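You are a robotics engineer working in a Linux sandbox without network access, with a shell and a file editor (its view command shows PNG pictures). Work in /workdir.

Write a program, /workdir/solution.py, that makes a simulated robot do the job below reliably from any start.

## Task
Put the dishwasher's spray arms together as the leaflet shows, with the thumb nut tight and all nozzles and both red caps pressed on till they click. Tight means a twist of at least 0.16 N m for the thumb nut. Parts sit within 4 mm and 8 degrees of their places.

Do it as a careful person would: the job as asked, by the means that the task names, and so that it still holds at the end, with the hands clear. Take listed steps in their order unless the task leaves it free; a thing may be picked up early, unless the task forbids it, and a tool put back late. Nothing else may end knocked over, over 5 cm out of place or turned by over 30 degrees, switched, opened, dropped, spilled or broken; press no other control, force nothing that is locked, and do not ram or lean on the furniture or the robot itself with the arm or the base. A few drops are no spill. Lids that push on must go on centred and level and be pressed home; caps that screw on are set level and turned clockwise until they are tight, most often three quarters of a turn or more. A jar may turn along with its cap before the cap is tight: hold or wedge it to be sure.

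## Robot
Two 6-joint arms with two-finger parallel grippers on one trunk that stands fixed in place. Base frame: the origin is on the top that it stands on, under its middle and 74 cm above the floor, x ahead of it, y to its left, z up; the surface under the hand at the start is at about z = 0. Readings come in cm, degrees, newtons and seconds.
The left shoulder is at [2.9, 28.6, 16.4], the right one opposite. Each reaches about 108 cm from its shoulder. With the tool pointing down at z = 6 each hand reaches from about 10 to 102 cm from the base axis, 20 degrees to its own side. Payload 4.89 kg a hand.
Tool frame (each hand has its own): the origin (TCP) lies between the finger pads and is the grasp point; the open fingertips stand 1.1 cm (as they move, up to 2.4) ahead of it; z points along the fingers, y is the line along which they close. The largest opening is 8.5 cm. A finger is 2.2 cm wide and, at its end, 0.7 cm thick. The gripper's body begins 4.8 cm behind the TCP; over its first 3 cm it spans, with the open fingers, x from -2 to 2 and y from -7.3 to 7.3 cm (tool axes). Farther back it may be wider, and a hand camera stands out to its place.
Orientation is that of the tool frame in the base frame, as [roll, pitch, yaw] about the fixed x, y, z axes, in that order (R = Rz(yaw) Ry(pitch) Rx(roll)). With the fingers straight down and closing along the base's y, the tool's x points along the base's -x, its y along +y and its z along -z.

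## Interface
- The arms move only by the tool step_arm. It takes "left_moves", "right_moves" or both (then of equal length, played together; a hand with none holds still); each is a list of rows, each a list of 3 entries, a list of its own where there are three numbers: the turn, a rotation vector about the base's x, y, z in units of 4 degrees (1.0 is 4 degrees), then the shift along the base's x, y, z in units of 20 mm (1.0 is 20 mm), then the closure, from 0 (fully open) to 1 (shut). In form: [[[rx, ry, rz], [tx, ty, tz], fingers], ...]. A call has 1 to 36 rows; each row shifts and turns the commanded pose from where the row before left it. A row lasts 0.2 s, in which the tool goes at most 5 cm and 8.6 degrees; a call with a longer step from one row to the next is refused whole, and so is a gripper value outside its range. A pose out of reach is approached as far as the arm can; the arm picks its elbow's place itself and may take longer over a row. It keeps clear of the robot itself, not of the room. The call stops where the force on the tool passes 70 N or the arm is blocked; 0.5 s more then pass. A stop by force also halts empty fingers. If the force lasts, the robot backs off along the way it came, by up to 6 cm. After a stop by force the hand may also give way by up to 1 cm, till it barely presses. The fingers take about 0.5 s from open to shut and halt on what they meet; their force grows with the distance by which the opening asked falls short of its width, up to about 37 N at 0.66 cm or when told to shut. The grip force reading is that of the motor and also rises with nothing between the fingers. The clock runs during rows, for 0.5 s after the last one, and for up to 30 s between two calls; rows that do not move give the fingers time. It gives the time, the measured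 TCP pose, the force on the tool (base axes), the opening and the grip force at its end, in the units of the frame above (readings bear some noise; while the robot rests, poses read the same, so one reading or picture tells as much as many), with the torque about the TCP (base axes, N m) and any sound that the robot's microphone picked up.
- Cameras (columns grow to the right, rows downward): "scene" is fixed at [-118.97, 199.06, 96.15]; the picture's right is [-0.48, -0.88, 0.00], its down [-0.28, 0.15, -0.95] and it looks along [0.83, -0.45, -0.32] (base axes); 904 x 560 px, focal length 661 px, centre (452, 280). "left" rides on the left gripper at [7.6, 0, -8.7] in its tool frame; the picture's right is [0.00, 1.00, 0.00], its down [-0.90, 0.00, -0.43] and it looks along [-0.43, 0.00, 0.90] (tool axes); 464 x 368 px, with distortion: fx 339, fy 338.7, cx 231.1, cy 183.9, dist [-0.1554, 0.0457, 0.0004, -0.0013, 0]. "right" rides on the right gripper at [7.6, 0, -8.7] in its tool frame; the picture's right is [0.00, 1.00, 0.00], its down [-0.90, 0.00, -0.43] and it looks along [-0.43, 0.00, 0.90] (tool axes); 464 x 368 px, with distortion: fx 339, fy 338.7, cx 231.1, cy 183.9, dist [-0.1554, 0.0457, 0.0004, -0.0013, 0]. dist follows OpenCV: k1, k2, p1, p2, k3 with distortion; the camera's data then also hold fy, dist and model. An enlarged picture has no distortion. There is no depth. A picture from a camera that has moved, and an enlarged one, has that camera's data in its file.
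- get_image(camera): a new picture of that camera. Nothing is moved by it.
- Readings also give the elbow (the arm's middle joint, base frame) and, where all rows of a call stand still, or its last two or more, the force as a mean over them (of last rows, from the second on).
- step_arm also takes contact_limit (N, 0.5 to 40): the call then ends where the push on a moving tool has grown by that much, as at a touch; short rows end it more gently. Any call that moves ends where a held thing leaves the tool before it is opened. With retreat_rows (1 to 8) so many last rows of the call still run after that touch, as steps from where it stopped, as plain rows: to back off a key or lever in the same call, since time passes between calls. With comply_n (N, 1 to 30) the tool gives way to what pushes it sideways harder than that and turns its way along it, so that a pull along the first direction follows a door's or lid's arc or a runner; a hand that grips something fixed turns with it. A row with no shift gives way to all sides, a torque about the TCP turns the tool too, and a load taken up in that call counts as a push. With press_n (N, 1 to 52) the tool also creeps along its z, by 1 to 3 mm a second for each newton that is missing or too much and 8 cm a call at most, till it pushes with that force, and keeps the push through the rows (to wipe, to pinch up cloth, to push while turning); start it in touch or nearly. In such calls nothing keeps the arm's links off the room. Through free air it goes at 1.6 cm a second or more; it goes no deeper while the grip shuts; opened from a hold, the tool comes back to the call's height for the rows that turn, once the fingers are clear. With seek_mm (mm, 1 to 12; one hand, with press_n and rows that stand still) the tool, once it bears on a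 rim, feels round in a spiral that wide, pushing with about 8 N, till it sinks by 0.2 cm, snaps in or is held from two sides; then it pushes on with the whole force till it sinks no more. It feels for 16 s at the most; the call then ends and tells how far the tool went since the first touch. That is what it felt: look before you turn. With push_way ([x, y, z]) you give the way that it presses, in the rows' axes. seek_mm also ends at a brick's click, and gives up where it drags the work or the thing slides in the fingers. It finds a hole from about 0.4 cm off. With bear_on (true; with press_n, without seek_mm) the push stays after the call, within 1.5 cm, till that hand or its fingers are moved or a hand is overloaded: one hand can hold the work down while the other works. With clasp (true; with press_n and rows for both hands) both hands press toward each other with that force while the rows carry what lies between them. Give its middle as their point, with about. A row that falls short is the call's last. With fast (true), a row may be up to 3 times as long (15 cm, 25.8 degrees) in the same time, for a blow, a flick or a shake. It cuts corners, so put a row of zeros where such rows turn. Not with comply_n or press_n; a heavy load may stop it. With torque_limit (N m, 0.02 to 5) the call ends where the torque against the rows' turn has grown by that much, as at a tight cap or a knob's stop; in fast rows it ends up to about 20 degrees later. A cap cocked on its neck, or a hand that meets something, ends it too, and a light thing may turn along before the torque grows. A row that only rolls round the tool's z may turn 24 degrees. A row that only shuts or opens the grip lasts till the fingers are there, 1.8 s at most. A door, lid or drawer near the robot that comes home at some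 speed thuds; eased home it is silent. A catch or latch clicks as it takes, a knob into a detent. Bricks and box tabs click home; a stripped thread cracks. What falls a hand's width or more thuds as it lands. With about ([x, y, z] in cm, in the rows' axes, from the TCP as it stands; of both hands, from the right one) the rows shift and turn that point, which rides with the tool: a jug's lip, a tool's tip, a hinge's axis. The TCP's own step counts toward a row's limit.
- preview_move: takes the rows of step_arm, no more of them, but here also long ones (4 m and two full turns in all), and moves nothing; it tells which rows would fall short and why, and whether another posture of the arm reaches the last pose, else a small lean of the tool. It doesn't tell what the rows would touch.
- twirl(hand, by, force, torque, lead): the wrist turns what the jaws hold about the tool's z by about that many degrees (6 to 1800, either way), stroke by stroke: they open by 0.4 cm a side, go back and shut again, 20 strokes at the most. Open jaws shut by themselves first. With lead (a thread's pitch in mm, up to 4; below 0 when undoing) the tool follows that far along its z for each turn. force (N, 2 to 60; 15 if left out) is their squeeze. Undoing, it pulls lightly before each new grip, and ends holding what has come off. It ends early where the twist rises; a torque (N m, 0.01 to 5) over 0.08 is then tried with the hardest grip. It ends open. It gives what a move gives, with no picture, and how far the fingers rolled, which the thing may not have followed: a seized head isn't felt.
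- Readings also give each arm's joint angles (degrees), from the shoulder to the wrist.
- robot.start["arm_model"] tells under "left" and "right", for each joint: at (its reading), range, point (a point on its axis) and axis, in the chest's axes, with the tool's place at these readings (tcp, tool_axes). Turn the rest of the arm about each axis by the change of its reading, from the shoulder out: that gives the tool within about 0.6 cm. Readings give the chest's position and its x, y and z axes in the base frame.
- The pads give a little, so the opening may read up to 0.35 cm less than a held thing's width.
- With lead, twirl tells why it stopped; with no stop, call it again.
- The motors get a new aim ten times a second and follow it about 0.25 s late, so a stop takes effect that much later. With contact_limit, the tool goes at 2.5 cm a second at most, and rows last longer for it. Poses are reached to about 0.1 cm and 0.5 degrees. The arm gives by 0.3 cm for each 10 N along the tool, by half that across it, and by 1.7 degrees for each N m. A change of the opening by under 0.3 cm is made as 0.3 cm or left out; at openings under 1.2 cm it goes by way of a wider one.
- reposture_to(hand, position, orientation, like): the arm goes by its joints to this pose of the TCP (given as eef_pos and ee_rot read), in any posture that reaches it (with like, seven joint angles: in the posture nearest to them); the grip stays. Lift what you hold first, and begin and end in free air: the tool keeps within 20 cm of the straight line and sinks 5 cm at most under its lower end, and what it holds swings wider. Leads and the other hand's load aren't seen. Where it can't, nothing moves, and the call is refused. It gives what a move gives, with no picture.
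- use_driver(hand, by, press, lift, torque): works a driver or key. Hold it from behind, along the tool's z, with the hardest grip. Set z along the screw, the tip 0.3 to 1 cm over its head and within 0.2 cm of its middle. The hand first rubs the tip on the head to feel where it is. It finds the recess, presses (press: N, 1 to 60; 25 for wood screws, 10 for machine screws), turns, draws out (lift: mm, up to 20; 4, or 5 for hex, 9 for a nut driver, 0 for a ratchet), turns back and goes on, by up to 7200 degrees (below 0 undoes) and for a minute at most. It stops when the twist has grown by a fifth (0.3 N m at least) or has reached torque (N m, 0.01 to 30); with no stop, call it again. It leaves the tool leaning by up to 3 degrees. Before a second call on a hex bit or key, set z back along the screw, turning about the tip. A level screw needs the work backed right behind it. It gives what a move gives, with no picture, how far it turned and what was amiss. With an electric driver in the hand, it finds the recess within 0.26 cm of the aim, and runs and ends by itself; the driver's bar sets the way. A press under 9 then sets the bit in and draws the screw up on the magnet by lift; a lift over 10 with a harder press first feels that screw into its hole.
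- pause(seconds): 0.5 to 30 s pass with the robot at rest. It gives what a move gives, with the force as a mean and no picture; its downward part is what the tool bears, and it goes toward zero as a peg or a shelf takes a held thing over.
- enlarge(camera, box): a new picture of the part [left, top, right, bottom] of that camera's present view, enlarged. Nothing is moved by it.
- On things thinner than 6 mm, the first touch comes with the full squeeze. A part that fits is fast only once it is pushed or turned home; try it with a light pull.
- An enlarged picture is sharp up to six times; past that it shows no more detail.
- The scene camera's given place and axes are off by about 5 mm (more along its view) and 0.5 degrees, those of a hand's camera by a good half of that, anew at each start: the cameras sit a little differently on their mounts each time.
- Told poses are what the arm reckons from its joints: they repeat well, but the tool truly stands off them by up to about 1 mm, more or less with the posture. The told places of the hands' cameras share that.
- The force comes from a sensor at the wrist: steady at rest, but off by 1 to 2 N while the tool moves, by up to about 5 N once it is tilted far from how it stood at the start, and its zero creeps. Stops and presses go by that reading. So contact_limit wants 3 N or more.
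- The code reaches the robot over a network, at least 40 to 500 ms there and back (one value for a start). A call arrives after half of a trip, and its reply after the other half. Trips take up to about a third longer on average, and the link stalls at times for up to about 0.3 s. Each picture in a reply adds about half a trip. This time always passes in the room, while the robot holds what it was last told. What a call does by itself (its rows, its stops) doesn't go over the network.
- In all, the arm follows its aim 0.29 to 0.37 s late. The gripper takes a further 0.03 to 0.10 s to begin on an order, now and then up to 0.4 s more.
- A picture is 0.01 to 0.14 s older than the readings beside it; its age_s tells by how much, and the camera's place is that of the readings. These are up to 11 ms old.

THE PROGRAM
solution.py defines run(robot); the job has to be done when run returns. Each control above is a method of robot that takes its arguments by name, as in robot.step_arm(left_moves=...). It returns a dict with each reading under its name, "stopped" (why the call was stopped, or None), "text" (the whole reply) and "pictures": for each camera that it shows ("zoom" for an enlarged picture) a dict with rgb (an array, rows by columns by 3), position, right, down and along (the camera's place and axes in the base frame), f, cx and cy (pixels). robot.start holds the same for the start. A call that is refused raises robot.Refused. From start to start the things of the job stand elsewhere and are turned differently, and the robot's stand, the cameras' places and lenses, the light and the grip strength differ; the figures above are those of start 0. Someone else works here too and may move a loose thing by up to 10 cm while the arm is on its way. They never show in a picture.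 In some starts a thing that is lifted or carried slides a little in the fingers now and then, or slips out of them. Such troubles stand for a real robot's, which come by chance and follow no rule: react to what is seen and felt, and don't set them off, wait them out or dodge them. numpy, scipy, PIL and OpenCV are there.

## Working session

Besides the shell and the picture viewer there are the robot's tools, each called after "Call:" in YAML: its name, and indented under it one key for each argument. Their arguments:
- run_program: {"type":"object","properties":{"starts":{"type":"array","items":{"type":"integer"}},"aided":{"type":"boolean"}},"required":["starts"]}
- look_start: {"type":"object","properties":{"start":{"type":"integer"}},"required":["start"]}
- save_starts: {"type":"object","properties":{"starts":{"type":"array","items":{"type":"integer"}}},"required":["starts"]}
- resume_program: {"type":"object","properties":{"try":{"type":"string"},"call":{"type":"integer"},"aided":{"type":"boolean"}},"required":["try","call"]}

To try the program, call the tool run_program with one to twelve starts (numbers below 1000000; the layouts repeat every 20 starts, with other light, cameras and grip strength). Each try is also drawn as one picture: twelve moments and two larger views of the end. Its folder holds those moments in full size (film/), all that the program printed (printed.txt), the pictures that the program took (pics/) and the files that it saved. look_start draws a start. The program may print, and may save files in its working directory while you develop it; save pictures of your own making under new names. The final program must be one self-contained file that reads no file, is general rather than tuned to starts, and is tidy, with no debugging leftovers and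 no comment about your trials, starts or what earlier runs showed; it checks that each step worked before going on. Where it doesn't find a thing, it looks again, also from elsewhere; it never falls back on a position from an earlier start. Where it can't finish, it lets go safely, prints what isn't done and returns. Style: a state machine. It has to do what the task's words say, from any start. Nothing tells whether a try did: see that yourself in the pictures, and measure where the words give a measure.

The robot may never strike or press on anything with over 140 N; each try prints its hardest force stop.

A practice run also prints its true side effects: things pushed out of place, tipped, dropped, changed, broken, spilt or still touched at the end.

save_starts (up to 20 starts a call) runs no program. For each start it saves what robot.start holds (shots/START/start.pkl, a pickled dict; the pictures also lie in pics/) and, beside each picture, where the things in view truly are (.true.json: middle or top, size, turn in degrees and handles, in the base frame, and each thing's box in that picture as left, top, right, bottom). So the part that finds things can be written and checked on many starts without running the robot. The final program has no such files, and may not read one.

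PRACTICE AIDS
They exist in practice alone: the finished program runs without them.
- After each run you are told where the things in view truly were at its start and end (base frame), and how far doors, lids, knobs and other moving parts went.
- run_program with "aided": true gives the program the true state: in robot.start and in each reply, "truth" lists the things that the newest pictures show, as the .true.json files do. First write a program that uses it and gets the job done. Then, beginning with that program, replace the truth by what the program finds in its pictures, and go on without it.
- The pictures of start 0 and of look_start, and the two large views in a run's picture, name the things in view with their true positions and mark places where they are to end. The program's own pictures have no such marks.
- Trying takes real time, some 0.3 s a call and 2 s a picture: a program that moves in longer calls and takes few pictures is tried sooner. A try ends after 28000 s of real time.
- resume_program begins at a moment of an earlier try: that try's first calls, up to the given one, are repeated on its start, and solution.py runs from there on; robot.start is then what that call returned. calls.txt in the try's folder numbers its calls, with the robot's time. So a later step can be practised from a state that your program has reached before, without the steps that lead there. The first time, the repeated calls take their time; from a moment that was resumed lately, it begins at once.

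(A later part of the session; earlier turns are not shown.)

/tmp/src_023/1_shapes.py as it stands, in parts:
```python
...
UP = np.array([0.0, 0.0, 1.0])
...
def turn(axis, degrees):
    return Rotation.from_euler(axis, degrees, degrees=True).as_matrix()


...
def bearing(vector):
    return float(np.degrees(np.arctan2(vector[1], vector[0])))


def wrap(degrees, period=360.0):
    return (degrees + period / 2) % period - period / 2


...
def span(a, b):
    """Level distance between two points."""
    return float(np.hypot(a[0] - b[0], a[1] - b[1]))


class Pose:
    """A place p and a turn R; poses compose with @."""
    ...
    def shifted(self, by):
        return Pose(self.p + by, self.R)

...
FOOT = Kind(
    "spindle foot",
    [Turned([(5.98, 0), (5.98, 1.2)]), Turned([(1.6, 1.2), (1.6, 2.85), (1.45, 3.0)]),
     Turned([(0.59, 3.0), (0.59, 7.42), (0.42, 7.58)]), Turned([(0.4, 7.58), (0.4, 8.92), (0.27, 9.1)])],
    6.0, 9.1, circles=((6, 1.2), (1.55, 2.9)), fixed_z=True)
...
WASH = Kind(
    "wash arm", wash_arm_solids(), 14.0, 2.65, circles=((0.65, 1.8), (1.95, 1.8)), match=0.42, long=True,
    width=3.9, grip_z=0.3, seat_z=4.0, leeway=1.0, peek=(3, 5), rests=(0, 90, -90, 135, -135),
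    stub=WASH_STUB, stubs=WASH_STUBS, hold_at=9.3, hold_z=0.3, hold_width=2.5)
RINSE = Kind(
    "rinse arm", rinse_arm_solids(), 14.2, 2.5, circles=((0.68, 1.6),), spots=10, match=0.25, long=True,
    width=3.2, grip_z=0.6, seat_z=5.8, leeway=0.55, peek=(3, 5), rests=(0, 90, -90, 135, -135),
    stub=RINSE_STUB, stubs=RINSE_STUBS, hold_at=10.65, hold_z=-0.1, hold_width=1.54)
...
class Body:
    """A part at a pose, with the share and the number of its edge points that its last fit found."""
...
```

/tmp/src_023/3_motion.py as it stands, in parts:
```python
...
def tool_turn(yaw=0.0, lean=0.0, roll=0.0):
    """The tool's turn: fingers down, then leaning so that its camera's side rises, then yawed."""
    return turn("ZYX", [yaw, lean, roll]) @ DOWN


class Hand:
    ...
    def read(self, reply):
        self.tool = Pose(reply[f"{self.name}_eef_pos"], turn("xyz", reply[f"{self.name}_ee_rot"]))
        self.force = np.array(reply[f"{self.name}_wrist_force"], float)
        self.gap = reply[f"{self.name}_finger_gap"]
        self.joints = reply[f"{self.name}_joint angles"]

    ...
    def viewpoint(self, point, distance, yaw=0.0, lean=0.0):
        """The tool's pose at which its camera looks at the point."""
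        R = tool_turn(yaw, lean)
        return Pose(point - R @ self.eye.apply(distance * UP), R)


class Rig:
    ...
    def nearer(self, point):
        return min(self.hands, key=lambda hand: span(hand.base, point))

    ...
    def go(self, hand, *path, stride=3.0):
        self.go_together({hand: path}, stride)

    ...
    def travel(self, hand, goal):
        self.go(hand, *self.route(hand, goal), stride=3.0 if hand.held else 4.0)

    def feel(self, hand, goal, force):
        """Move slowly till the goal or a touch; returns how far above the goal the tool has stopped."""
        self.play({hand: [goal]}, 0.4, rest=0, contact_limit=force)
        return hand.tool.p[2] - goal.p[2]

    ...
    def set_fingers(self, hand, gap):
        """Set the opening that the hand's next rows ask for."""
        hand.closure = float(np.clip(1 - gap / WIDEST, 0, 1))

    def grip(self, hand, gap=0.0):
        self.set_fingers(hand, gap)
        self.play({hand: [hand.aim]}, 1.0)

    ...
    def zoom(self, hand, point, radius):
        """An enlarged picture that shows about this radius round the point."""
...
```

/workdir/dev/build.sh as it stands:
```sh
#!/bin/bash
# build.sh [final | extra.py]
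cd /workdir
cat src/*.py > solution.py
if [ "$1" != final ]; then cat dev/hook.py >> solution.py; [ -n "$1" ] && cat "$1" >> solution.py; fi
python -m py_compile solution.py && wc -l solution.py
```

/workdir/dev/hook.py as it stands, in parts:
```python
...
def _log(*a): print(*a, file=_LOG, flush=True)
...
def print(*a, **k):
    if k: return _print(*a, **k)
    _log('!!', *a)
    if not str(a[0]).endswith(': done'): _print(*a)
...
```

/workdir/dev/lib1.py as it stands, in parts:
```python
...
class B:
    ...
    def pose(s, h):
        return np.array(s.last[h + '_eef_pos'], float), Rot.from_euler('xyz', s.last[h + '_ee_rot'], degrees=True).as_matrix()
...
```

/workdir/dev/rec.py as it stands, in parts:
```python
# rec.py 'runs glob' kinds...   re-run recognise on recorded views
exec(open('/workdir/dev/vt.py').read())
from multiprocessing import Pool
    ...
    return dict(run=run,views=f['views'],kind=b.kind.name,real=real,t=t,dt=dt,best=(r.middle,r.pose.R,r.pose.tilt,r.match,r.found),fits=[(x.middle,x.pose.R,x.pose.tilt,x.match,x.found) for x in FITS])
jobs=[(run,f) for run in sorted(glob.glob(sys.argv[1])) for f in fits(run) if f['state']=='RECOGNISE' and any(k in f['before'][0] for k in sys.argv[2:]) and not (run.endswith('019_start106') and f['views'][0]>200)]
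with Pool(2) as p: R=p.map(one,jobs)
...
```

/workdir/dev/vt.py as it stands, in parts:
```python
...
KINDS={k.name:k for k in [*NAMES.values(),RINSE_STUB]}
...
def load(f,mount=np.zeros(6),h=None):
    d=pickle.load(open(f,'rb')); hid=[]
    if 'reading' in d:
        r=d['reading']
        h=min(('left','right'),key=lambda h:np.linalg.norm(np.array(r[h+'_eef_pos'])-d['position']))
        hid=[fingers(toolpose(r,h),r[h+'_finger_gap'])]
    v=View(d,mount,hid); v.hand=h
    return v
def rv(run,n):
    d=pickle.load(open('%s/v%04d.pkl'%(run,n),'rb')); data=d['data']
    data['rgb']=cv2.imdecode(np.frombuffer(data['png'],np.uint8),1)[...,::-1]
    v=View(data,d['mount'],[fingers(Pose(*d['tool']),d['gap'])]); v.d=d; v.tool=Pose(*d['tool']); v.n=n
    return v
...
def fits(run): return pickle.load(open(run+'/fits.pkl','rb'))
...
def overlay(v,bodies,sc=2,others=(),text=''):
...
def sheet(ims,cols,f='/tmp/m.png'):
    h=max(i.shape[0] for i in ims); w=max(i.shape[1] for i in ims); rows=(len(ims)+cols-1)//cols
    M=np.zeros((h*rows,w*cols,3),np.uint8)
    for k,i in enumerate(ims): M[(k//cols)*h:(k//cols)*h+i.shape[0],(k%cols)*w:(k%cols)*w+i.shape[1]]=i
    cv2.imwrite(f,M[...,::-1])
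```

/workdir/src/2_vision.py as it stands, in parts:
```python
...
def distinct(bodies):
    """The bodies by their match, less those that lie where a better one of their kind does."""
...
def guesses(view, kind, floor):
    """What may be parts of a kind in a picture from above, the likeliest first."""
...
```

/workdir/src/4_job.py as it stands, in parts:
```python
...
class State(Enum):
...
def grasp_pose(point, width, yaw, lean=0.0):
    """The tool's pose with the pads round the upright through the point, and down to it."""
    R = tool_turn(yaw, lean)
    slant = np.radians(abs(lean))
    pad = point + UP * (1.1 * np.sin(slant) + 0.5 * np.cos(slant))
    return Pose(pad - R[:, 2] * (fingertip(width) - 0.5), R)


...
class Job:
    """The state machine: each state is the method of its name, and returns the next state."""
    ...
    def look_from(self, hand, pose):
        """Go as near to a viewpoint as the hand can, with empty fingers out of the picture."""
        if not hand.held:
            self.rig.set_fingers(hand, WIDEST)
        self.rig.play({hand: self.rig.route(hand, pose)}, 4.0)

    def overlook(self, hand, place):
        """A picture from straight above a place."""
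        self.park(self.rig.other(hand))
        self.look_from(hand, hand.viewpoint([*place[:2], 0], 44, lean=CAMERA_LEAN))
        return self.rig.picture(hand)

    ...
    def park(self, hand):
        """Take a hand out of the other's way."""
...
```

View /tmp/m.png

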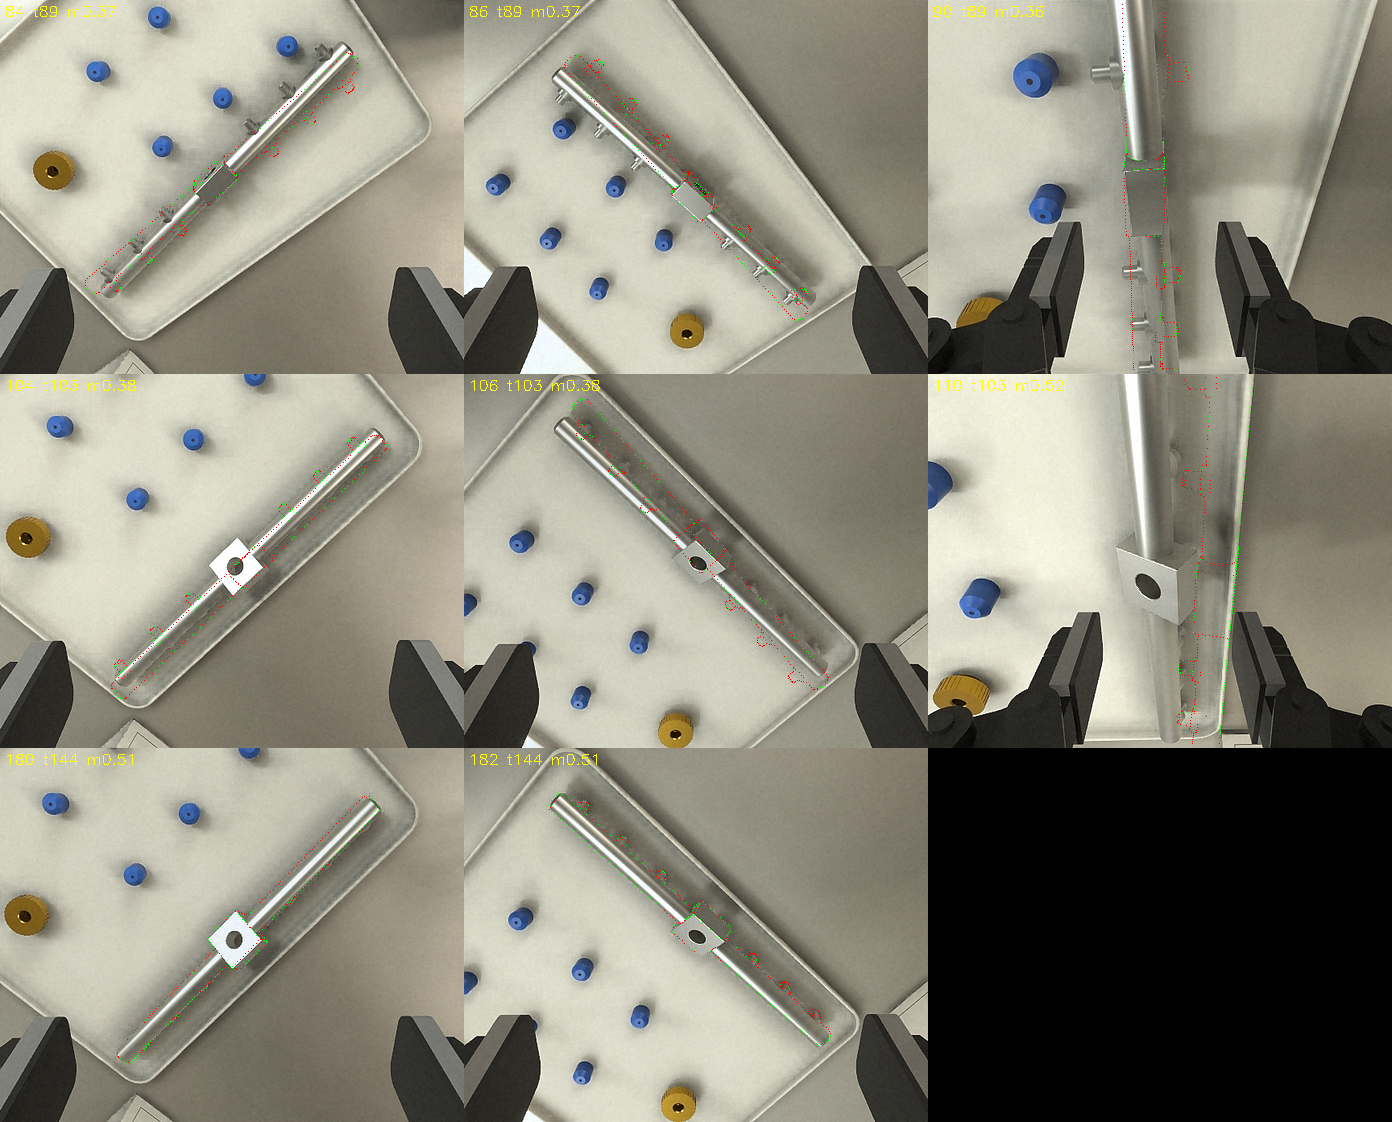

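```bash
cd /workdir && cat dev/toss.py; python - <<'E'
exec(open('/workdir/dev/vt.py').read())
import collections
c=collections.Counter()
for run in sorted(glob.glob('runs/019*')+glob.glob('runs/02[0-3]*')):
    try: F=fits(run)
    except Exception: continue
    for f in F:
        if f['state']=='RECOGNISE' and 'arm' in f['before'][0]:
            d=pickle.load(open('%s/v%04d.pkl'%(run,f['views'][0]),'rb'))
            ts=[t for t in d['truth'] if t['name']==f['before'][0]]
            real=ts and span(ts[0]['centre'],f['before'][2])<12
            c[(f['before'][0], round(ts[0]['tilt']/15)*15 if real else None)]+=1
print(sorted(c.items(),key=str))
E
```

```text
# experiment: parts are dropped on purpose again and again, to practise finding and righting them
import random, dataclasses
Step.pressed = property(lambda self: False)
_T = dict(rng=None, left=None)
_plan = Job.plan
def _next(job):
    k = _T['left'].pop(0) if _T['left'] else None
    job.steps = [Step(k, Pose(), 0.0)] if k else []
    if k: job.step = job.steps[0]; _log('!! NEXT', k.name)
def _p(self):
    if _T['rng'] is None:
        _T['rng'] = rng = random.Random(str(self.rig.robot.start['pictures']['left']['rgb'].sum()))
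        _T['left'] = [WASH] * 3 + [RINSE] * 3 if rng.random() < _ARMS else [NUT] * 3 + [CAP] * 3 + [NOZZLE] * 3
        for kind in (CAP, NOZZLE):
            for b in sorted([b for b in self.loose if b.kind is kind], key=lambda b: -b.middle[0])[1:]: b.kind = dataclasses.replace(kind)
        _next(self)
    return _plan(self)
Job.plan = _p
def _t(self):
    rng, hand, rig, kind = _T['rng'], self.hand, self.rig, self.step.kind
    if self.step.setbacks:
        _log('!! RECOVERED', kind.name, self.step.setbacks)
        home = next(h for h in self.homes if h.kind is kind)
        if _T['left'] and _T['left'][0] is kind: _next(self); return State.PLAN
        tool = self.placing(hand, home.pose, 0)
        rig.travel(hand, tool.shifted(2 * UP)); rig.feel(hand, tool, 4); rig.release(hand, kind.width)
        self.loose.append(Body(kind, home.pose)); _next(self)
        return State.PLAN
    home = next(h for h in self.homes if h.kind is kind)
    if kind.long:
        p = home.middle + [rng.uniform(-3, 3), -hand.side * rng.uniform(-3, 12), 0]
        R = tool_turn(rng.uniform(-25, 25), rng.uniform(-5, 5), rng.choice([-1, 1]) * rng.uniform(20, 45)); z = rng.uniform(12, 16)
    else:
        p = home.middle + [rng.uniform(-2, 5), -hand.side * rng.uniform(0, 8), 0]; p[0] = max(p[0], 33)
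        R = tool_turn(rng.uniform(-25, 25), rng.uniform(25, 55)); z = rng.uniform(6, 10)
    rig.travel(hand, Pose([p[0], p[1], z], R)); _log('   DROP', kind.name)
    raise Dropped
Job.thread_on = _t
_finish = Job.finish
def _f(self):
    if self.steps:
        print('FAILED', self.step.kind.name); _log('!! FAILED'); kind = self.step.kind
        _T['left'] = [k for k in _T['left'] if k is not kind]
        if not self.hand.held:
            _next(self); return State.PLAN
    return _finish(self)
Job.finish = _f
_sb = Job.setback
def _s(self, what, state):
    _log('!!', self.step.kind.name, what); self.step.setbacks += 1
    return state if self.step.setbacks <= 7 else State.FINISH
Job.setback = _s
_ARMS = 0.3
[(('rinse arm', 0), 10), (('rinse arm', 105), 11), (('rinse arm', 120), 2), (('rinse arm', 135), 1), (('rinse arm', 15), 2), (('rinse arm', 90), 9), (('rinse arm', None), 52), (('wash arm', 0), 14), (('wash arm', 135), 5), (('wash arm', 180), 8), (('wash arm', 30), 1), (('wash arm', 90), 5), (('wash arm', None), 15)]
```

```bash
cd /workdir && cat > dev/collect.py <<'E'
# experiment (aided): arms are dropped again and again and pictured, for an offline test set
import random
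def _true(kind):
    return next((t for t in _G['truth'] if t['name'] == kind.name), None)
def _collect(self):
    rig = self.rig; rng = random.Random(str(rig.robot.start['pictures']['left']['rgb'].sum())); S = []
    for kind in (RINSE, WASH):
        home = next(h for h in self.homes if h.kind is kind); at = home.middle; hand = rig.nearer(at); self.hand = hand
        for k in range(9 if kind is RINSE else 7):
            v0 = self.overlook(hand, at); t = _true(kind)
            if not t: break
            c = np.array(t['centre']); yaw = wrap(t['yaw'] + 90 * (kind is RINSE), 180); ns = []
            if k:
                g = c + [rng.gauss(0, .7), rng.gauss(0, .7), rng.gauss(0, .7)]; f = yaw + rng.gauss(0, 3)
                for y in (45, -45):
                    self.look_from(hand, hand.viewpoint(g, 36, f + y, 8))
                    ns += [rig.zoom(hand, g, 13.5).n, rig.zoom(hand, g, 6.5).n]
            if not (24 < c[0] < 47 and 8 < abs(c[1]) < 50 and c[2] < 5): break
            if t['tilt'] > 20 and not k: break
            G = grasp_pose(np.r_[c[:2], max(c[2] - 1.0, 0.75)], 3.0, yaw)
            rig.set_fingers(hand, 6.0); rig.travel(hand, G.shifted(4 * UP))
            if k:
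                ns.append(rig.zoom(hand, c, 7.5).n)
                S.append(dict(kind=kind.name, t=t, top=v0.n, views=ns, foot=(self.foot.p, self.foot.R), mount=hand.mount)); pickle.dump(S, open('samples.pkl', 'wb'))
                _log('!! sample', kind.name, t)
            rig.feel(hand, G, 6); rig.go(hand, hand.aim.shifted(0.2 * UP)); rig.grip(hand)
            if hand.gap < 1: rig.grip(hand, 6.0); continue
            p = home.middle + [rng.uniform(-3, 1), -hand.side * rng.uniform(-3, 5), 0]
            roll = rng.choice([-1, 1]) * rng.uniform(15, 45); z = rng.uniform(9, 14)
            if t['tilt'] > 110: roll = 45 * np.sign(roll)
            try: rig.travel(hand, Pose([p[0], p[1], z], tool_turn(rng.uniform(-15, 15), rng.uniform(-4, 4), roll)))
            except Hindered: pass
            rig.grip(hand, 7.5); at = p
    for h in rig.hands: self.park(h)
    return State.DONE
Job.plan = _collect
E
dev/build.sh dev/collect.py
```

```text
1820 solution.py
```

Call:
run_program:
  starts: [180,181,182,183,184,185,186,187,189,190,194,196]
  aided: true

```text
start 180: the program ran to its end; ended at 498 s after 247 calls; force stops 0; side effects: none; picture: runs/024_start180/film.png
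truly, at the start (base frame, cm): spindle foot middle [27.0, 2.9, 4.6], turned -150.0 degrees; filter screen middle [44.1, 40.4, 1.1], turned -89.0 degrees; bearing ring middle [33.1, 42.6, 0.9], turned -89.0 degrees; wash arm middle [37.4, 28.2, 1.7], turned 1.0 degrees; rinse arm middle [37.5, -26.5, 1.7], turned -90.0 degrees; thumb nut middle [47.5, -38.0, 1.2], turned 0.0 degrees; flushing cap middle [26.1, 43.0, 1.1], turned 1.0 degrees; flushing cap middle [26.2, 36.0, 1.1], turned 1.0 degrees; wash arm leaflet middle [64.5, 0.0, 13.3], turned -90.0 degrees; left wash arm tray middle [37.2, 35.7, 0.7], turned -89.0 degrees; right wash arm tray middle [37.5, -34.5, 0.7], turned -90.0 degrees
truly, at the end (base frame, cm): spindle foot middle [27.0, 2.9, 4.6], turned -150.0 degrees; filter screen middle [44.2, 41.4, 1.1], turned -89.0 degrees; bearing ring middle [33.1, 43.6, 0.9], turned -89.0 degrees; wash arm middle [35.9, 28.9, 1.7], turned 3.0 degrees; rinse arm middle [41.2, -34.8, 1.7], turned -51.0 degrees; thumb nut middle [47.5, -38.1, 1.2], turned 0.0 degrees; rinse nozzle middle [27.2, -35.0, 1.3], turned -3.0 degrees; rinse nozzle middle [27.0, -41.6, 1.3], turned 0.0 degrees; rinse nozzle middle [31.5, -39.8, 1.1], turned -82.0 degrees; rinse nozzle middle [34.9, -44.1, 1.3], turned -26.0 degrees; rinse nozzle middle [41.0, -39.4, 1.3], turned 23.0 degrees; rinse nozzle middle [39.4, -41.5, 1.3], turned 0.0 degrees; flushing cap middle [26.1, 44.0, 1.1], turned 1.0 degrees; flushing cap middle [26.3, 37.0, 1.1], turned 1.0 degrees; left wash arm tray middle [37.3, 36.7, 0.7], turned -89.0 degrees; right wash arm tray middle [37.5, -34.7, 0.7], turned -90.0 degrees

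start 181: the program ran to its end; ended at 395 s after 224 calls; force stops 0; side effects: none; picture: runs/024_start181/film.png
truly, at the start (base frame, cm): spindle foot middle [35.6, -15.9, 4.6], turned -175.0 degrees; filter screen middle [38.9, 30.8, 1.1], turned -93.0 degrees; bearing ring middle [28.1, 33.8, 0.9], turned -93.0 degrees; wash arm middle [31.4, 19.2, 1.7], turned -3.0 degrees; rinse arm middle [32.5, -36.5, 1.7], turned -90.0 degrees; thumb nut middle [42.5, -48.0, 1.2], turned 0.0 degrees; flushing cap middle [21.1, 34.7, 1.1], turned -3.0 degrees; flushing cap middle [20.8, 27.7, 1.1], turned -3.0 degrees; wash arm leaflet middle [59.5, -10.0, 13.3], turned -90.0 degrees; red staff t-shirt middle [13.8, -73.7, 4.4], its own corners (two of the hem, then the upper outer ends) [[12.9, -64.3, 0.5], [15.7, -74.7, 0.2], [0.8, -65.6, 1.2], [19.7, -66.7, 0.1]], the middle of its top edge [10.5, -84.8, 0.5], 12% lying open; left wash arm tray middle [31.7, 26.7, 0.7], turned -93.0 degrees
truly, at the end (base frame, cm): spindle foot middle [35.6, -15.9, 4.6], turned -175.0 degrees; filter screen middle [39.1, 32.0, 1.1], turned -95.0 degrees; bearing ring middle [28.3, 34.6, 0.9], turned -93.0 degrees; wash arm middle [28.6, 16.6, 2.6], turned 40.0 degrees; rinse arm middle [18.5, -25.4, 2.1], turned -17.0 degrees; thumb nut middle [42.5, -48.0, 1.2], turned -1.0 degrees; rinse nozzle middle [21.4, -45.6, 1.3], turned -2.0 degrees; rinse nozzle middle [22.0, -51.4, 1.3], turned 0.0 degrees; rinse nozzle middle [28.0, -45.9, 1.3], turned 25.0 degrees; rinse nozzle middle [28.2, -51.4, 1.3], turned 0.0 degrees; rinse nozzle middle [34.2, -49.1, 1.3], turned 14.0 degrees; rinse nozzle middle [34.4, -51.4, 1.3], turned 0.0 degrees; flushing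 cap middle [21.3, 35.4, 1.1], turned -3.0 degrees; flushing cap middle [21.0, 28.4, 1.1], turned -3.0 degrees; right wash arm tray middle [32.5, -44.4, 0.7], turned -90.0 degrees; left wash arm tray middle [31.9, 27.4, 0.7], turned -93.0 degrees

start 182: the program ran to its end; ended at 393 s after 247 calls; force stops 0; side effects: none; picture: runs/024_start182/film.png
truly, at the start (base frame, cm): spindle foot middle [27.5, -15.4, 4.6], turned 162.0 degrees; filter screen middle [44.3, 35.4, 1.1], turned -91.0 degrees; wash arm middle [37.0, 23.5, 1.7], turned -1.0 degrees; rinse arm middle [37.5, -31.5, 1.7], turned -90.0 degrees; thumb nut middle [47.5, -43.0, 1.2], turned 0.0 degrees; wash arm leaflet middle [64.5, -5.0, 13.3], turned -90.0 degrees; right wash arm tray middle [37.5, -39.5, 0.7], turned -90.0 degrees
truly, at the end (base frame, cm): spindle foot middle [27.5, -15.4, 4.6], turned 162.0 degrees; filter screen middle [44.3, 35.4, 1.1], turned -91.0 degrees; bearing ring middle [33.4, 38.1, 0.9], turned -91.0 degrees; wash arm middle [33.9, 25.5, 2.3], turned 13.0 degrees; rinse arm middle [37.4, -29.9, 1.7], turned -102.0 degrees; thumb nut middle [48.2, -43.3, 1.2], turned 0.0 degrees; rinse nozzle middle [28.3, -40.6, 1.1], turned 0.0 degrees; rinse nozzle middle [27.7, -46.6, 1.3], turned 0.0 degrees; rinse nozzle middle [33.9, -40.0, 1.3], turned 1.0 degrees; rinse nozzle middle [33.9, -46.5, 1.3], turned 2.0 degrees; rinse nozzle middle [40.3, -43.9, 1.1], turned -1.0 degrees; rinse nozzle middle [40.1, -46.4, 1.3], turned 0.0 degrees; flushing cap middle [26.4, 38.8, 1.1], turned -1.0 degrees; flushing cap middle [26.2, 31.8, 1.1], turned -1.0 degrees; right wash arm tray middle [38.1, -39.1, 0.7], turned -90.0 degrees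; left wash arm tray middle [37.2, 31.0, 0.7], turned -91.0 degrees

start 183: the program ran to its end; ended at 426 s after 243 calls; force stops 0; side effects: none; picture: runs/024_start183/film.png
truly, at the start (base frame, cm): spindle foot middle [21.5, -3.4, 4.6], turned -20.0 degrees; filter screen middle [40.7, 32.4, 1.1], turned -92.0 degrees; bearing ring middle [29.8, 35.3, 0.9], turned -92.0 degrees; wash arm middle [33.3, 20.7, 1.7], turned -2.0 degrees; rinse arm middle [32.5, -36.5, 1.7], turned -90.0 degrees; thumb nut middle [42.5, -48.0, 1.2], turned 0.0 degrees; flushing cap middle [22.9, 36.1, 1.1], turned -2.0 degrees; flushing cap middle [22.6, 29.1, 1.1], turned -2.0 degrees; red staff t-shirt middle [13.8, -73.7, 4.4], its own corners (two of the hem, then the upper outer ends) [[12.9, -64.3, 0.5], [15.7, -74.7, 0.2], [0.8, -65.6, 1.2], [19.7, -66.7, 0.1]], the middle of its top edge [10.5, -84.8, 0.5], 12% lying open; wash arm leaflet middle [57.9, -8.6, 13.3], turned -92.0 degrees
truly, at the end (base frame, cm): spindle foot middle [21.5, -3.4, 4.6], turned -20.0 degrees; filter screen middle [40.6, 32.7, 1.1], turned -93.0 degrees; bearing ring middle [29.8, 35.4, 0.9], turned -92.0 degrees; wash arm middle [29.3, 11.9, 1.7], turned -34.0 degrees; rinse arm middle [30.8, -33.1, 2.3], turned -69.0 degrees; thumb nut middle [42.4, -48.0, 1.2], turned 0.0 degrees; rinse nozzle middle [22.9, -47.9, 1.3], turned 8.0 degrees; rinse nozzle middle [28.5, -45.1, 1.3], turned 3.0 degrees; rinse nozzle middle [28.1, -51.5, 1.3], turned 0.0 degrees; rinse nozzle middle [34.1, -46.4, 1.3], turned 1.0 degrees; rinse nozzle middle [34.3, -51.5, 1.3], turned 0.0 degrees; flushing cap middle [22.9, 36.1, 1.1], turned -2.0 degrees; flushing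 cap middle [22.7, 29.6, 1.1], turned -1.0 degrees; right wash arm tray middle [32.4, -44.5, 0.7], turned -90.0 degrees; left wash arm tray middle [33.6, 28.2, 0.7], turned -92.0 degrees; wash arm leaflet middle [57.9, -8.6, 13.3], turned -92.0 degrees

start 184: the program ran to its end; ended at 428 s after 239 calls; force stops 0; side effects: none; picture: runs/024_start184/film.png
truly, at the start (base frame, cm): spindle foot middle [25.2, 8.2, 4.6], turned 120.0 degrees; filter screen middle [40.3, 40.3, 1.1], turned -93.0 degrees; bearing ring middle [29.4, 43.3, 0.9], turned -93.0 degrees; wash arm middle [32.7, 28.7, 1.7], turned -3.0 degrees; rinse arm middle [32.5, -26.5, 1.7], turned -90.0 degrees; thumb nut middle [42.5, -38.0, 1.2], turned 0.0 degrees; flushing cap middle [22.4, 44.2, 1.1], turned -3.0 degrees; wash arm leaflet middle [59.5, 0.0, 13.3], turned -90.0 degrees; right wash arm tray middle [32.5, -34.5, 0.7], turned -90.0 degrees; left wash arm tray middle [33.1, 36.1, 0.7], turned -93.0 degrees
truly, at the end (base frame, cm): spindle foot middle [25.2, 8.2, 4.6], turned 120.0 degrees; filter screen middle [40.4, 41.3, 1.1], turned -93.0 degrees; bearing ring middle [29.5, 44.3, 0.9], turned -93.0 degrees; wash arm middle [19.9, 17.0, 2.2], turned -38.0 degrees; rinse arm middle [30.3, -30.9, 2.1], turned 92.0 degrees; thumb nut middle [42.5, -37.8, 1.2], turned 0.0 degrees; rinse nozzle middle [28.2, -33.9, 1.3], turned 0.0 degrees; rinse nozzle middle [28.2, -41.4, 1.3], turned 0.0 degrees; rinse nozzle middle [44.6, -43.2, 1.1], turned -151.0 degrees; rinse nozzle middle [34.7, -42.0, 1.3], turned 6.0 degrees; flushing cap middle [22.6, 45.1, 1.1], turned -3.0 degrees; flushing cap middle [22.2, 38.1, 1.1], turned -3.0 degrees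; left wash arm tray middle [33.2, 36.9, 0.7], turned -93.0 degrees; right wash arm tray middle [32.5, -34.3, 0.7], turned -90.0 degrees; red staff t-shirt middle [13.8, -63.7, 4.4], its own corners (two of the hem, then the upper outer ends) [[12.9, -54.3, 0.5], [15.7, -64.7, 0.2], [0.8, -55.6, 1.2], [19.7, -56.7, 0.1]], the middle of its top edge [10.5, -74.8, 0.5], 12% lying open

start 185: the program ran to its end; ended at 453 s after 247 calls; force stops 0; side effects: none; picture: runs/024_start185/film.png
truly, at the start (base frame, cm): spindle foot middle [28.1, -4.8, 4.6], turned 101.0 degrees; filter screen middle [47.9, 39.2, 1.1], turned -78.0 degrees; wash arm middle [43.5, 26.0, 1.7], turned 12.0 degrees; rinse arm middle [37.5, -31.5, 1.7], turned -90.0 degrees; thumb nut middle [47.5, -43.0, 1.2], turned 0.0 degrees; wash arm leaflet middle [64.5, -5.0, 13.3], turned -90.0 degrees; right wash arm tray middle [37.5, -39.5, 0.7], turned -90.0 degrees; left wash arm tray middle [42.0, 33.3, 0.7], turned -78.0 degrees
truly, at the end (base frame, cm): spindle foot middle [28.1, -4.8, 4.6], turned 101.0 degrees; filter screen middle [48.0, 38.8, 1.1], turned -78.0 degrees; bearing ring middle [36.8, 38.9, 0.9], turned -78.0 degrees; wash arm middle [42.3, 21.9, 2.4], turned 23.0 degrees; rinse arm middle [36.6, -23.3, 1.3], turned -96.0 degrees; thumb nut middle [47.7, -44.5, 1.2], turned 0.0 degrees; rinse nozzle middle [27.3, -44.5, 1.3], turned -1.0 degrees; rinse nozzle middle [27.2, -47.8, 1.3], turned 0.0 degrees; rinse nozzle middle [31.9, -43.8, 1.3], turned -2.0 degrees; rinse nozzle middle [33.4, -47.8, 1.3], turned 0.0 degrees; rinse nozzle middle [39.4, -45.1, 1.3], turned 1.0 degrees; rinse nozzle middle [39.6, -47.8, 1.3], turned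 0.0 degrees; flushing cap middle [29.8, 38.0, 1.1], turned 12.0 degrees; flushing cap middle [31.6, 33.2, 1.1], turned 8.0 degrees; right wash arm tray middle [37.6, -40.9, 0.7], turned -90.0 degrees; left wash arm tray middle [42.1, 33.1, 0.7], turned -78.0 degrees

start 186: the program ran to its end; ended at 479 s after 245 calls; force stops 0; side effects: none; picture: runs/024_start186/film.png
truly, at the start (base frame, cm): spindle foot middle [29.9, 0.7, 4.6], turned 5.0 degrees; filter screen middle [46.4, 40.4, 1.1], turned -93.0 degrees; wash arm middle [38.7, 28.8, 1.7], turned -3.0 degrees; rinse arm middle [37.5, -26.5, 1.7], turned -90.0 degrees; thumb nut middle [47.5, -38.0, 1.2], turned 0.0 degrees; rinse nozzle middle [39.4, -34.0, 1.3], turned 0.0 degrees; rinse nozzle middle [39.4, -41.5, 1.3], turned 0.0 degrees; wash arm leaflet middle [64.5, 0.0, 13.3], turned -90.0 degrees; right wash arm tray middle [37.5, -34.5, 0.7], turned -90.0 degrees; left wash arm tray middle [39.1, 36.2, 0.7], turned -93.0 degrees
truly, at the end (base frame, cm): spindle foot middle [29.9, 0.7, 4.6], turned 5.0 degrees; filter screen middle [46.3, 40.7, 1.1], turned -93.0 degrees; bearing ring middle [35.5, 43.4, 0.9], turned -93.0 degrees; wash arm middle [38.7, 26.6, 1.7], turned -10.0 degrees; rinse arm middle [36.5, -30.2, 1.7], turned 99.0 degrees; thumb nut middle [47.5, -38.0, 1.2], turned 0.0 degrees; rinse nozzle middle [27.1, -37.5, 1.3], turned 0.0 degrees; rinse nozzle middle [27.0, -41.5, 1.3], turned 0.0 degrees; rinse nozzle middle [33.1, -34.9, 1.3], turned -4.0 degrees; rinse nozzle middle [33.2, -41.5, 1.3], turned 0.0 degrees; rinse nozzle middle [37.2, -38.6, 1.3], turned 63.0 degrees; rinse nozzle middle [39.4, -41.5, 1.3], turned 0.0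 degrees; flushing cap middle [28.6, 44.3, 1.1], turned -3.0 degrees; flushing cap middle [28.2, 37.3, 1.1], turned -3.0 degrees; left wash arm tray middle [39.1, 36.2, 0.7], turned -93.0 degrees; right wash arm tray middle [37.5, -34.5, 0.7], turned -90.0 degrees

start 187: the program ran to its end; ended at 511 s after 247 calls; force stops 0; side effects: none; picture: runs/024_start187/film.png
truly, at the start (base frame, cm): spindle foot middle [36.7, 2.0, 4.6], turned 40.0 degrees; filter screen middle [47.1, 36.4, 1.1], turned -92.0 degrees; bearing ring middle [36.2, 39.3, 0.9], turned -92.0 degrees; wash arm middle [39.6, 24.7, 1.7], turned -2.0 degrees; rinse arm middle [37.5, -31.5, 1.7], turned -90.0 degrees; thumb nut middle [47.5, -43.0, 1.2], turned 0.0 degrees; rinse nozzle middle [39.4, -39.0, 1.3], turned 0.0 degrees; rinse nozzle middle [39.4, -46.5, 1.3], turned 0.0 degrees; flushing cap middle [29.2, 40.1, 1.1], turned -2.0 degrees; wash arm leaflet middle [64.5, -5.0, 13.3], turned -90.0 degrees; right wash arm tray middle [37.5, -39.5, 0.7], turned -90.0 degrees; left wash arm tray middle [39.9, 32.2, 0.7], turned -92.0 degrees
truly, at the end (base frame, cm): spindle foot middle [36.7, 2.0, 4.6], turned 40.0 degrees; filter screen middle [47.1, 37.1, 1.1], turned -91.0 degrees; bearing ring middle [36.1, 39.8, 0.9], turned -92.0 degrees; wash arm middle [38.9, 25.0, 2.3], turned -13.0 degrees; rinse arm middle [37.7, -28.7, 1.6], turned -95.0 degrees; thumb nut middle [47.5, -43.0, 1.2], turned 0.0 degrees; rinse nozzle middle [26.8, -45.1, 1.3], turned -4.0 degrees; rinse nozzle middle [27.0, -46.7, 1.3], turned 0.0 degrees; rinse nozzle middle [33.7, -45.5, 1.3], turned -11.0 degrees; rinse nozzle middle [33.2, -46.8, 1.3], turned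 -4.0 degrees; rinse nozzle middle [39.7, -44.8, 1.3], turned -13.0 degrees; rinse nozzle middle [39.4, -46.5, 1.3], turned 0.0 degrees; flushing cap middle [29.2, 40.5, 1.1], turned -2.0 degrees; flushing cap middle [29.0, 33.5, 1.1], turned -2.0 degrees; right wash arm tray middle [37.5, -39.5, 0.7], turned -90.0 degrees; left wash arm tray middle [39.9, 32.4, 0.7], turned -91.0 degrees

start 189: the program ran to its end; ended at 493 s after 247 calls; force stops 0; side effects: none; picture: runs/024_start189/film.png
truly, at the start (base frame, cm): spindle foot middle [26.9, 2.1, 4.6], turned 11.0 degrees; filter screen middle [46.7, 39.0, 1.1], turned -86.0 degrees; bearing ring middle [35.6, 40.7, 0.9], turned -86.0 degrees; wash arm middle [40.6, 26.5, 1.7], turned 4.0 degrees; rinse arm middle [37.5, -31.5, 1.7], turned -90.0 degrees; thumb nut middle [47.5, -43.0, 1.2], turned 0.0 degrees; rinse nozzle middle [27.0, -39.0, 1.3], turned 0.0 degrees; rinse nozzle middle [27.0, -46.5, 1.3], turned 0.0 degrees; rinse nozzle middle [33.2, -39.0, 1.3], turned 0.0 degrees; rinse nozzle middle [33.2, -46.5, 1.3], turned 0.0 degrees; rinse nozzle middle [39.4, -39.0, 1.3], turned 0.0 degrees; rinse nozzle middle [39.4, -46.5, 1.3], turned 0.0 degrees; flushing cap middle [28.5, 40.7, 1.1], turned 4.0 degrees; flushing cap middle [29.0, 33.7, 1.1], turned 4.0 degrees; wash arm leaflet middle [62.9, -3.6, 13.3], turned -89.0 degrees; right wash arm tray middle [37.5, -39.5, 0.7], turned -90.0 degrees
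truly, at the end (base frame, cm): spindle foot middle [26.9, 2.1, 4.6], turned 11.0 degrees; filter screen middle [46.7, 39.1, 1.1], turned -86.0 degrees; bearing ring middle [35.6, 40.7, 0.9], turned -86.0 degrees; wash arm middle [42.0, 27.2, 2.3], turned -5.0 degrees; rinse arm middle [40.4, -32.5, 2.0], turned -75.0 degrees; thumb nut middle [47.6, -43.2, 1.2], turned 0.0 degrees; rinse nozzle middle [32.3, -46.1, 1.3], turned -6.0 degrees; rinse nozzle middle [27.1, -46.7, 1.3], turned 0.0 degrees; rinse nozzle middle [34.9, -49.4, 1.1], turned -4.0 degrees; rinse nozzle middle [33.6, -47.0, 1.3], turned 0.0 degrees; rinse nozzle middle [39.5, -39.5, 1.3], turned -1.0 degrees; rinse nozzle middle [39.5, -46.7, 1.3], turned 0.0 degrees; flushing cap middle [28.5, 40.7, 1.1], turned 4.0 degrees; flushing cap middle [28.9, 35.6, 1.1], turned 3.0 degrees; right wash arm tray middle [37.5, -39.7, 0.7], turned -90.0 degrees; left wash arm tray middle [40.0, 33.9, 0.7], turned -86.0 degrees

start 190: the program ran to its end; ended at 444 s after 247 calls; force stops 0; side effects: none; picture: runs/024_start190/film.png
truly, at the start (base frame, cm): filter screen middle [49.7, 37.5, 1.1], turned -90.0 degrees; bearing ring middle [38.7, 39.9, 0.9], turned -90.0 degrees; wash arm middle [42.8, 25.4, 1.7], turned 0.0 degrees; rinse arm middle [37.5, -31.5, 1.7], turned -90.0 degrees; thumb nut middle [47.5, -43.0, 1.2], turned 0.0 degrees; flushing cap middle [31.7, 40.4, 1.1], turned 0.0 degrees; wash arm leaflet middle [64.5, -5.0, 13.3], turned -90.0 degrees; left wash arm tray middle [42.7, 32.9, 0.7], turned -90.0 degrees; right wash arm tray middle [37.5, -39.5, 0.7], turned -90.0 degrees
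truly, at the end (base frame, cm): spindle foot middle [30.0, -2.0, 4.6], turned -31.0 degrees; filter screen middle [49.7, 36.9, 1.1], turned -90.0 degrees; bearing ring middle [38.7, 39.3, 0.9], turned -89.0 degrees; wash arm middle [40.1, 20.7, 2.5], turned 3.0 degrees; rinse arm middle [37.4, -37.3, 1.6], turned 89.0 degrees; thumb nut middle [47.5, -43.3, 1.2], turned 0.0 degrees; rinse nozzle middle [27.0, -39.3, 1.3], turned 0.0 degrees; rinse nozzle middle [31.1, -51.8, 1.3], turned -33.0 degrees; rinse nozzle middle [35.6, -48.2, 1.3], turned 11.0 degrees; rinse nozzle middle [33.2, -46.8, 1.3], turned 0.0 degrees; rinse nozzle middle [51.9, -49.9, 1.1], turned 7.0 degrees; rinse nozzle middle [39.4, -46.8, 1.3], turned 0.0 degrees; flushing cap middle [31.4, 41.6, 1.1], turned -27.0 degrees; flushing cap middle [32.8, 39.0, 1.1], turned 63.0 degrees; right wash arm tray middle [37.6, -39.8, 0.7], turned -90.0 degrees; left wash arm tray middle [42.8, 32.2, 0.7], turned -90.0 degrees

start 194: the program ran to its end; ended at 447 s after 246 calls; force stops 0; side effects: none; picture: runs/024_start194/film.png
truly, at the start (base frame, cm): spindle foot middle [37.2, -0.3, 4.6], turned 65.0 degrees; filter screen middle [44.2, 39.0, 1.1], turned -83.0 degrees; bearing ring middle [32.9, 40.2, 0.9], turned -83.0 degrees; wash arm middle [38.6, 26.3, 1.7], turned 7.0 degrees; rinse arm middle [37.5, -31.5, 1.7], turned -90.0 degrees; thumb nut middle [47.5, -43.0, 1.2], turned 0.0 degrees; flushing cap middle [25.9, 39.9, 1.1], turned 7.0 degrees; flushing cap middle [26.8, 33.0, 1.1], turned 7.0 degrees; right wash arm tray middle [37.5, -39.5, 0.7], turned -90.0 degrees; wash arm leaflet middle [64.5, -5.0, 13.3], turned -90.0 degrees; left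 wash arm tray middle [37.7, 33.8, 0.7], turned -83.0 degrees
truly, at the end (base frame, cm): spindle foot middle [37.2, -0.3, 4.6], turned 65.0 degrees; filter screen middle [44.1, 39.5, 1.1], turned -84.0 degrees; bearing ring middle [32.9, 40.2, 0.9], turned -83.0 degrees; wash arm middle [36.3, 24.6, 2.2], turned 7.0 degrees; rinse arm middle [37.7, -35.8, 1.6], turned 107.0 degrees; thumb nut middle [47.5, -43.0, 1.2], turned 0.0 degrees; rinse nozzle middle [27.6, -41.0, 1.3], turned 0.0 degrees; rinse nozzle middle [27.0, -46.5, 1.3], turned 0.0 degrees; rinse nozzle middle [33.2, -39.0, 1.3], turned 0.0 degrees; rinse nozzle middle [33.0, -46.7, 1.3], turned 0.0 degrees; rinse nozzle middle [40.2, -39.3, 1.3], turned 4.0 degrees; rinse nozzle middle [39.4, -46.5, 1.3], turned 0.0 degrees; flushing cap middle [25.9, 39.9, 1.1], turned 7.0 degrees; flushing cap middle [26.6, 33.4, 1.1], turned 9.0 degrees; right wash arm tray middle [37.5, -39.6, 0.7], turned -90.0 degrees; left wash arm tray middle [37.7, 33.7, 0.7], turned -83.0 degrees

start 196: the program ran to its end; ended at 435 s after 246 calls; force stops 0; side effects: none; picture: runs/024_start196/film.png
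truly, at the start (base frame, cm): filter screen middle [44.1, 34.1, 1.1], turned -90.0 degrees; wash arm middle [37.0, 22.2, 1.7], turned 0.0 degrees; rinse arm middle [37.5, -31.5, 1.7], turned -90.0 degrees; thumb nut middle [47.5, -43.0, 1.2], turned 0.0 degrees; rinse nozzle middle [39.4, -39.0, 1.3], turned 0.0 degrees; rinse nozzle middle [39.4, -46.5, 1.3], turned 0.0 degrees; wash arm leaflet middle [64.5, -5.0, 13.3], turned -90.0 degrees; left wash arm tray middle [37.1, 29.7, 0.7], turned -90.0 degrees; right wash arm tray middle [37.5, -39.5, 0.7], turned -90.0 degrees
truly, at the end (base frame, cm): spindle foot middle [28.7, 5.0, 4.6], turned 88.0 degrees; filter screen middle [44.1, 34.8, 1.1], turned -90.0 degrees; bearing ring middle [33.1, 37.4, 0.9], turned -90.0 degrees; wash arm middle [34.6, 21.0, 2.2], turned -1.0 degrees; rinse arm middle [36.1, -36.0, 2.0], turned -111.0 degrees; thumb nut middle [47.4, -44.5, 1.2], turned 1.0 degrees; rinse nozzle middle [26.5, -40.9, 1.3], turned 15.0 degrees; rinse nozzle middle [27.0, -48.3, 1.3], turned 1.0 degrees; rinse nozzle middle [41.9, -38.6, 1.3], turned 61.0 degrees; rinse nozzle middle [36.4, -41.5, 1.3], turned 94.0 degrees; rinse nozzle middle [38.8, -48.2, 1.3], turned -2.0 degrees; flushing cap middle [26.1, 37.9, 1.1], turned 0.0 degrees; flushing cap middle [26.0, 30.9, 1.1], turned 0.0 degrees; right wash arm tray middle [37.2, -41.1, 0.7], turned -89.0 degrees; left wash arm tray middle [37.0, 30.2, 0.7], turned -90.0 degrees; red staff t-shirt middle [18.8, -68.7, 4.4], its own corners (two of the hem, then the upper outer ends) [[17.9, -59.3, 0.5], [20.7, -69.7, 0.2], [5.8, -60.6, 1.2], [24.7, -61.7, 0.1]], the middle of its top edge [15.5, -79.8, 0.5], 12% lying open
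```

```bash
cd /workdir && cat > dev/arm.py <<'E'
# offline test set for arms; exec this, define solve(s)->Body, call bench(solve)
exec(open('/workdir/dev/vt.py').read())
from multiprocessing import Pool
import collections
cv2.setNumThreads(1)
SAM=[dict(s,run=run) for run in sorted(glob.glob('/workdir/runs/024*')) for s in pickle.load(open(run+'/samples.pkl','rb'))]
for i,s in enumerate(SAM): s['i']=i
def views(s): return [rv(s['run'],n) for n in s['views']]
def foot(s): return Body(FOOT,Pose(*s['foot']))
def _guess(s):
    v=rv(s['run'],s['top']); kind=KINDS[s['kind']]; c=s['t']['centre']
    found=distinct(b for floor in (0.4,2,4) for b in guesses(v,kind,floor))
    found.sort(key=lambda b:0.01*span(b.middle,c)-b.match)
    return [(b.pose.p,b.pose.R,b.match) for b in found if b.match>0.6*kind.match][:3]
def judge(s,m,R):
    t=s['t']; tilt=np.degrees(np.arccos(R[2,2]))
    return np.linalg.norm(m-t['centre']),tilt-t['tilt']
def _one(s):
    t0=time.process_time(); b=_SOLVE(s); return (b.middle,b.pose.R,b.match,b.found,time.process_time()-t0)
def bench(solve,sel=None,name='/tmp/arm.pkl'):
    global _SOLVE; _SOLVE=solve
    L=[s for s in SAM if sel is None or sel(s)]
    with Pool(2) as p: R=p.map(_one,L,1)
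    pickle.dump({s['i']:r for s,r in zip(L,R)},open(name,'wb'))
    for k in ('rinse arm','wash arm'):
        ok=[];bad=[]
        for s,r in zip(L,R):
            if s['kind']!=k: continue
            e,dt=judge(s,r[0],r[1])
            if e<0.5 and abs(dt)<10: ok.append((r[2],e,abs(dt)))
            else: bad.append('%d:t%d%+.0f/e%.1f/m%.2f'%(s['i'],s['t']['tilt'],dt,e,r[2]))
        if ok: ok=np.array(ok); print(k,'ok',len(ok),'match',np.percentile(ok[:,0],[0,10,50]),'err',np.percentile(ok[:,1],[50,90]),'dtilt',np.percentile(ok[:,2],[50,90]),'bad',len(bad),' '.join(bad))
    print('cpu',np.mean([r[4] for r in R]))
def start(s):
    kind=KINDS[s['kind']]; G=pickle.load(open('/tmp/armguess.pkl','rb'))[s['i']]
    G=[Body(kind,Pose(p,R),m) for p,R,m in G]; c=s['t']['centre']
    near=[b for b in G if span(b.middle,c)<8]
    return near[0] if near else Body(kind,Pose([c[0]+1,c[1]+1,.4],turn('z',s['t']['yaw']+90*(kind is RINSE)+3)))
def show(ids,which=(1,3),name='/tmp/arm.pkl',cols=4):
    R=pickle.load(open(name,'rb')); ims=[]
    for i in ids:
        s=SAM[i]; k=KINDS[s['kind']]; m,Q=R[i][:2]; b=Body(k,Pose(m-Q[:,2]*k.height/2,Q))
        for w in which: ims.append(overlay(rv(s['run'],s['views'][w]),[b],1,text='%d true %d fit %.0f m%.2f'%(i,s['t']['tilt'],b.pose.tilt,R[i][2])))
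    sheet(ims,cols)
E
cat > /tmp/a0.py <<'E'
exec(open('/workdir/dev/arm.py').read())
print(len(SAM),sorted(collections.Counter((s['kind'][:4],round(s['t']['tilt']/15)*15) for s in SAM).items()))
with Pool(2) as p: G=p.map(_guess,SAM)
pickle.dump(G,open('/tmp/armguess.pkl','wb'))
for k in ('rinse arm','wash arm'):
    out=[]
    for s,g in zip(SAM,G):
        if s['kind']!=k: continue
        c=np.array(s['t']['centre']); yaw=s['t']['yaw']+90*(k=='rinse arm')
        if not g: out.append('%d:t%d none'%(s['i'],s['t']['tilt'])); continue
        p,R,m=g[0]; d=(p-c)@turn('z',yaw); dy=wrap(bearing(R[:,0])-yaw,180)
        if abs(d[0])>1 or abs(d[1])>1.5 or abs(dy)>5: out.append('%d:t%d(%.1f,%.1f,%.0f)'%(s['i'],s['t']['tilt'],d[0],d[1],dy))
    print(k,len(out),' '.join(out))
E
time python /tmp/a0.py
```

```text
165 [(('rins', 0), 35), (('rins', 15), 13), (('rins', 30), 1), (('rins', 90), 20), (('rins', 105), 2), (('rins', 135), 3), (('rins', 150), 17), (('rins', 180), 3), (('wash', 0), 36), (('wash', 15), 7), (('wash', 90), 18), (('wash', 135), 3), (('wash', 180), 7)]
rinse arm 29 0:t0(3.1,-0.2,0) 1:t90(-2.3,-5.3,31) 18:t146(-0.0,0.6,6) 54:t0(1.1,-0.3,-2) 59:t90(0.8,0.4,-90) 61:t146(0.0,-0.5,6) 68:t146(-0.0,-0.7,-7) 69:t146(-0.3,-1.6,1) 70:t90(5.9,2.1,0) 71:t90(-6.3,2.3,-4) 83:t90(-1.2,2.0,64) 84:t90(1.7,-0.8,-86) 85:t112(-1.2,-1.5,11) 86:t90(0.3,0.3,88) 98:t90(-0.1,-1.5,-4) 99:t90(0.6,-1.5,89) 100:t90(1.4,7.5,2) 102:t146(0.0,1.8,2) 112:t0(-1.1,-0.2,-0) 114:t90(-0.2,-0.0,-88) 116:t90(-0.5,-0.4,-75) 124:t90(0.5,0.1,89) 125:t90(-1.7,-6.0,-1) 142:t146(0.1,-1.5,2) 153:t90(1.6,-0.2,-89) 154:t111(-1.0,0.1,-9) 155:t142(1.1,-1.2,0) 157:t90(-1.6,-1.6,-89) 158:t90(0.3,11.4,-16)
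wash arm 17 21:t90(1.3,-0.5,3) 22:t90(-1.3,-46.2,72) 37:t90(0.1,-3.1,-9) 50:t90(-23.9,-24.7,47) 51:t90(12.2,8.6,33) 65:t90 none 80:t136(-22.6,-29.2,68) 90:t90(0.9,-0.8,-10) 104:t90(3.0,0.2,0) 106:t90(-0.7,-1.6,-0) 107:t83(16.5,-5.6,73) 108:t90(-0.9,2.5,-0) 122:t90(-6.7,13.5,-23) 133:t90 none 135:t85(-19.8,-31.8,66) 147:t90(-0.2,-0.8,-6) 149:t90(-3.9,16.3,-32)
real	5m59.324s
user	10m37.158s
sys	0m57.234s
```

```bash
cd /workdir && python - <<'E'
exec(open('/workdir/dev/arm.py').read())
ims=[]
for i in (1,59,158,18,22,51,80,133):
    s=SAM[i]; v=rv(s['run'],s['top']); ims.append(overlay(v,[],1,text='%d t%d'%(i,s['t']['tilt'])))
for i in (59,18,22,80):
    s=SAM[i]; ims.append(overlay(rv(s['run'],s['views'][1]),[],1,text='%d t%d'%(i,s['t']['tilt'])))
sheet(ims,4)
E
```

```text
(no output)
```

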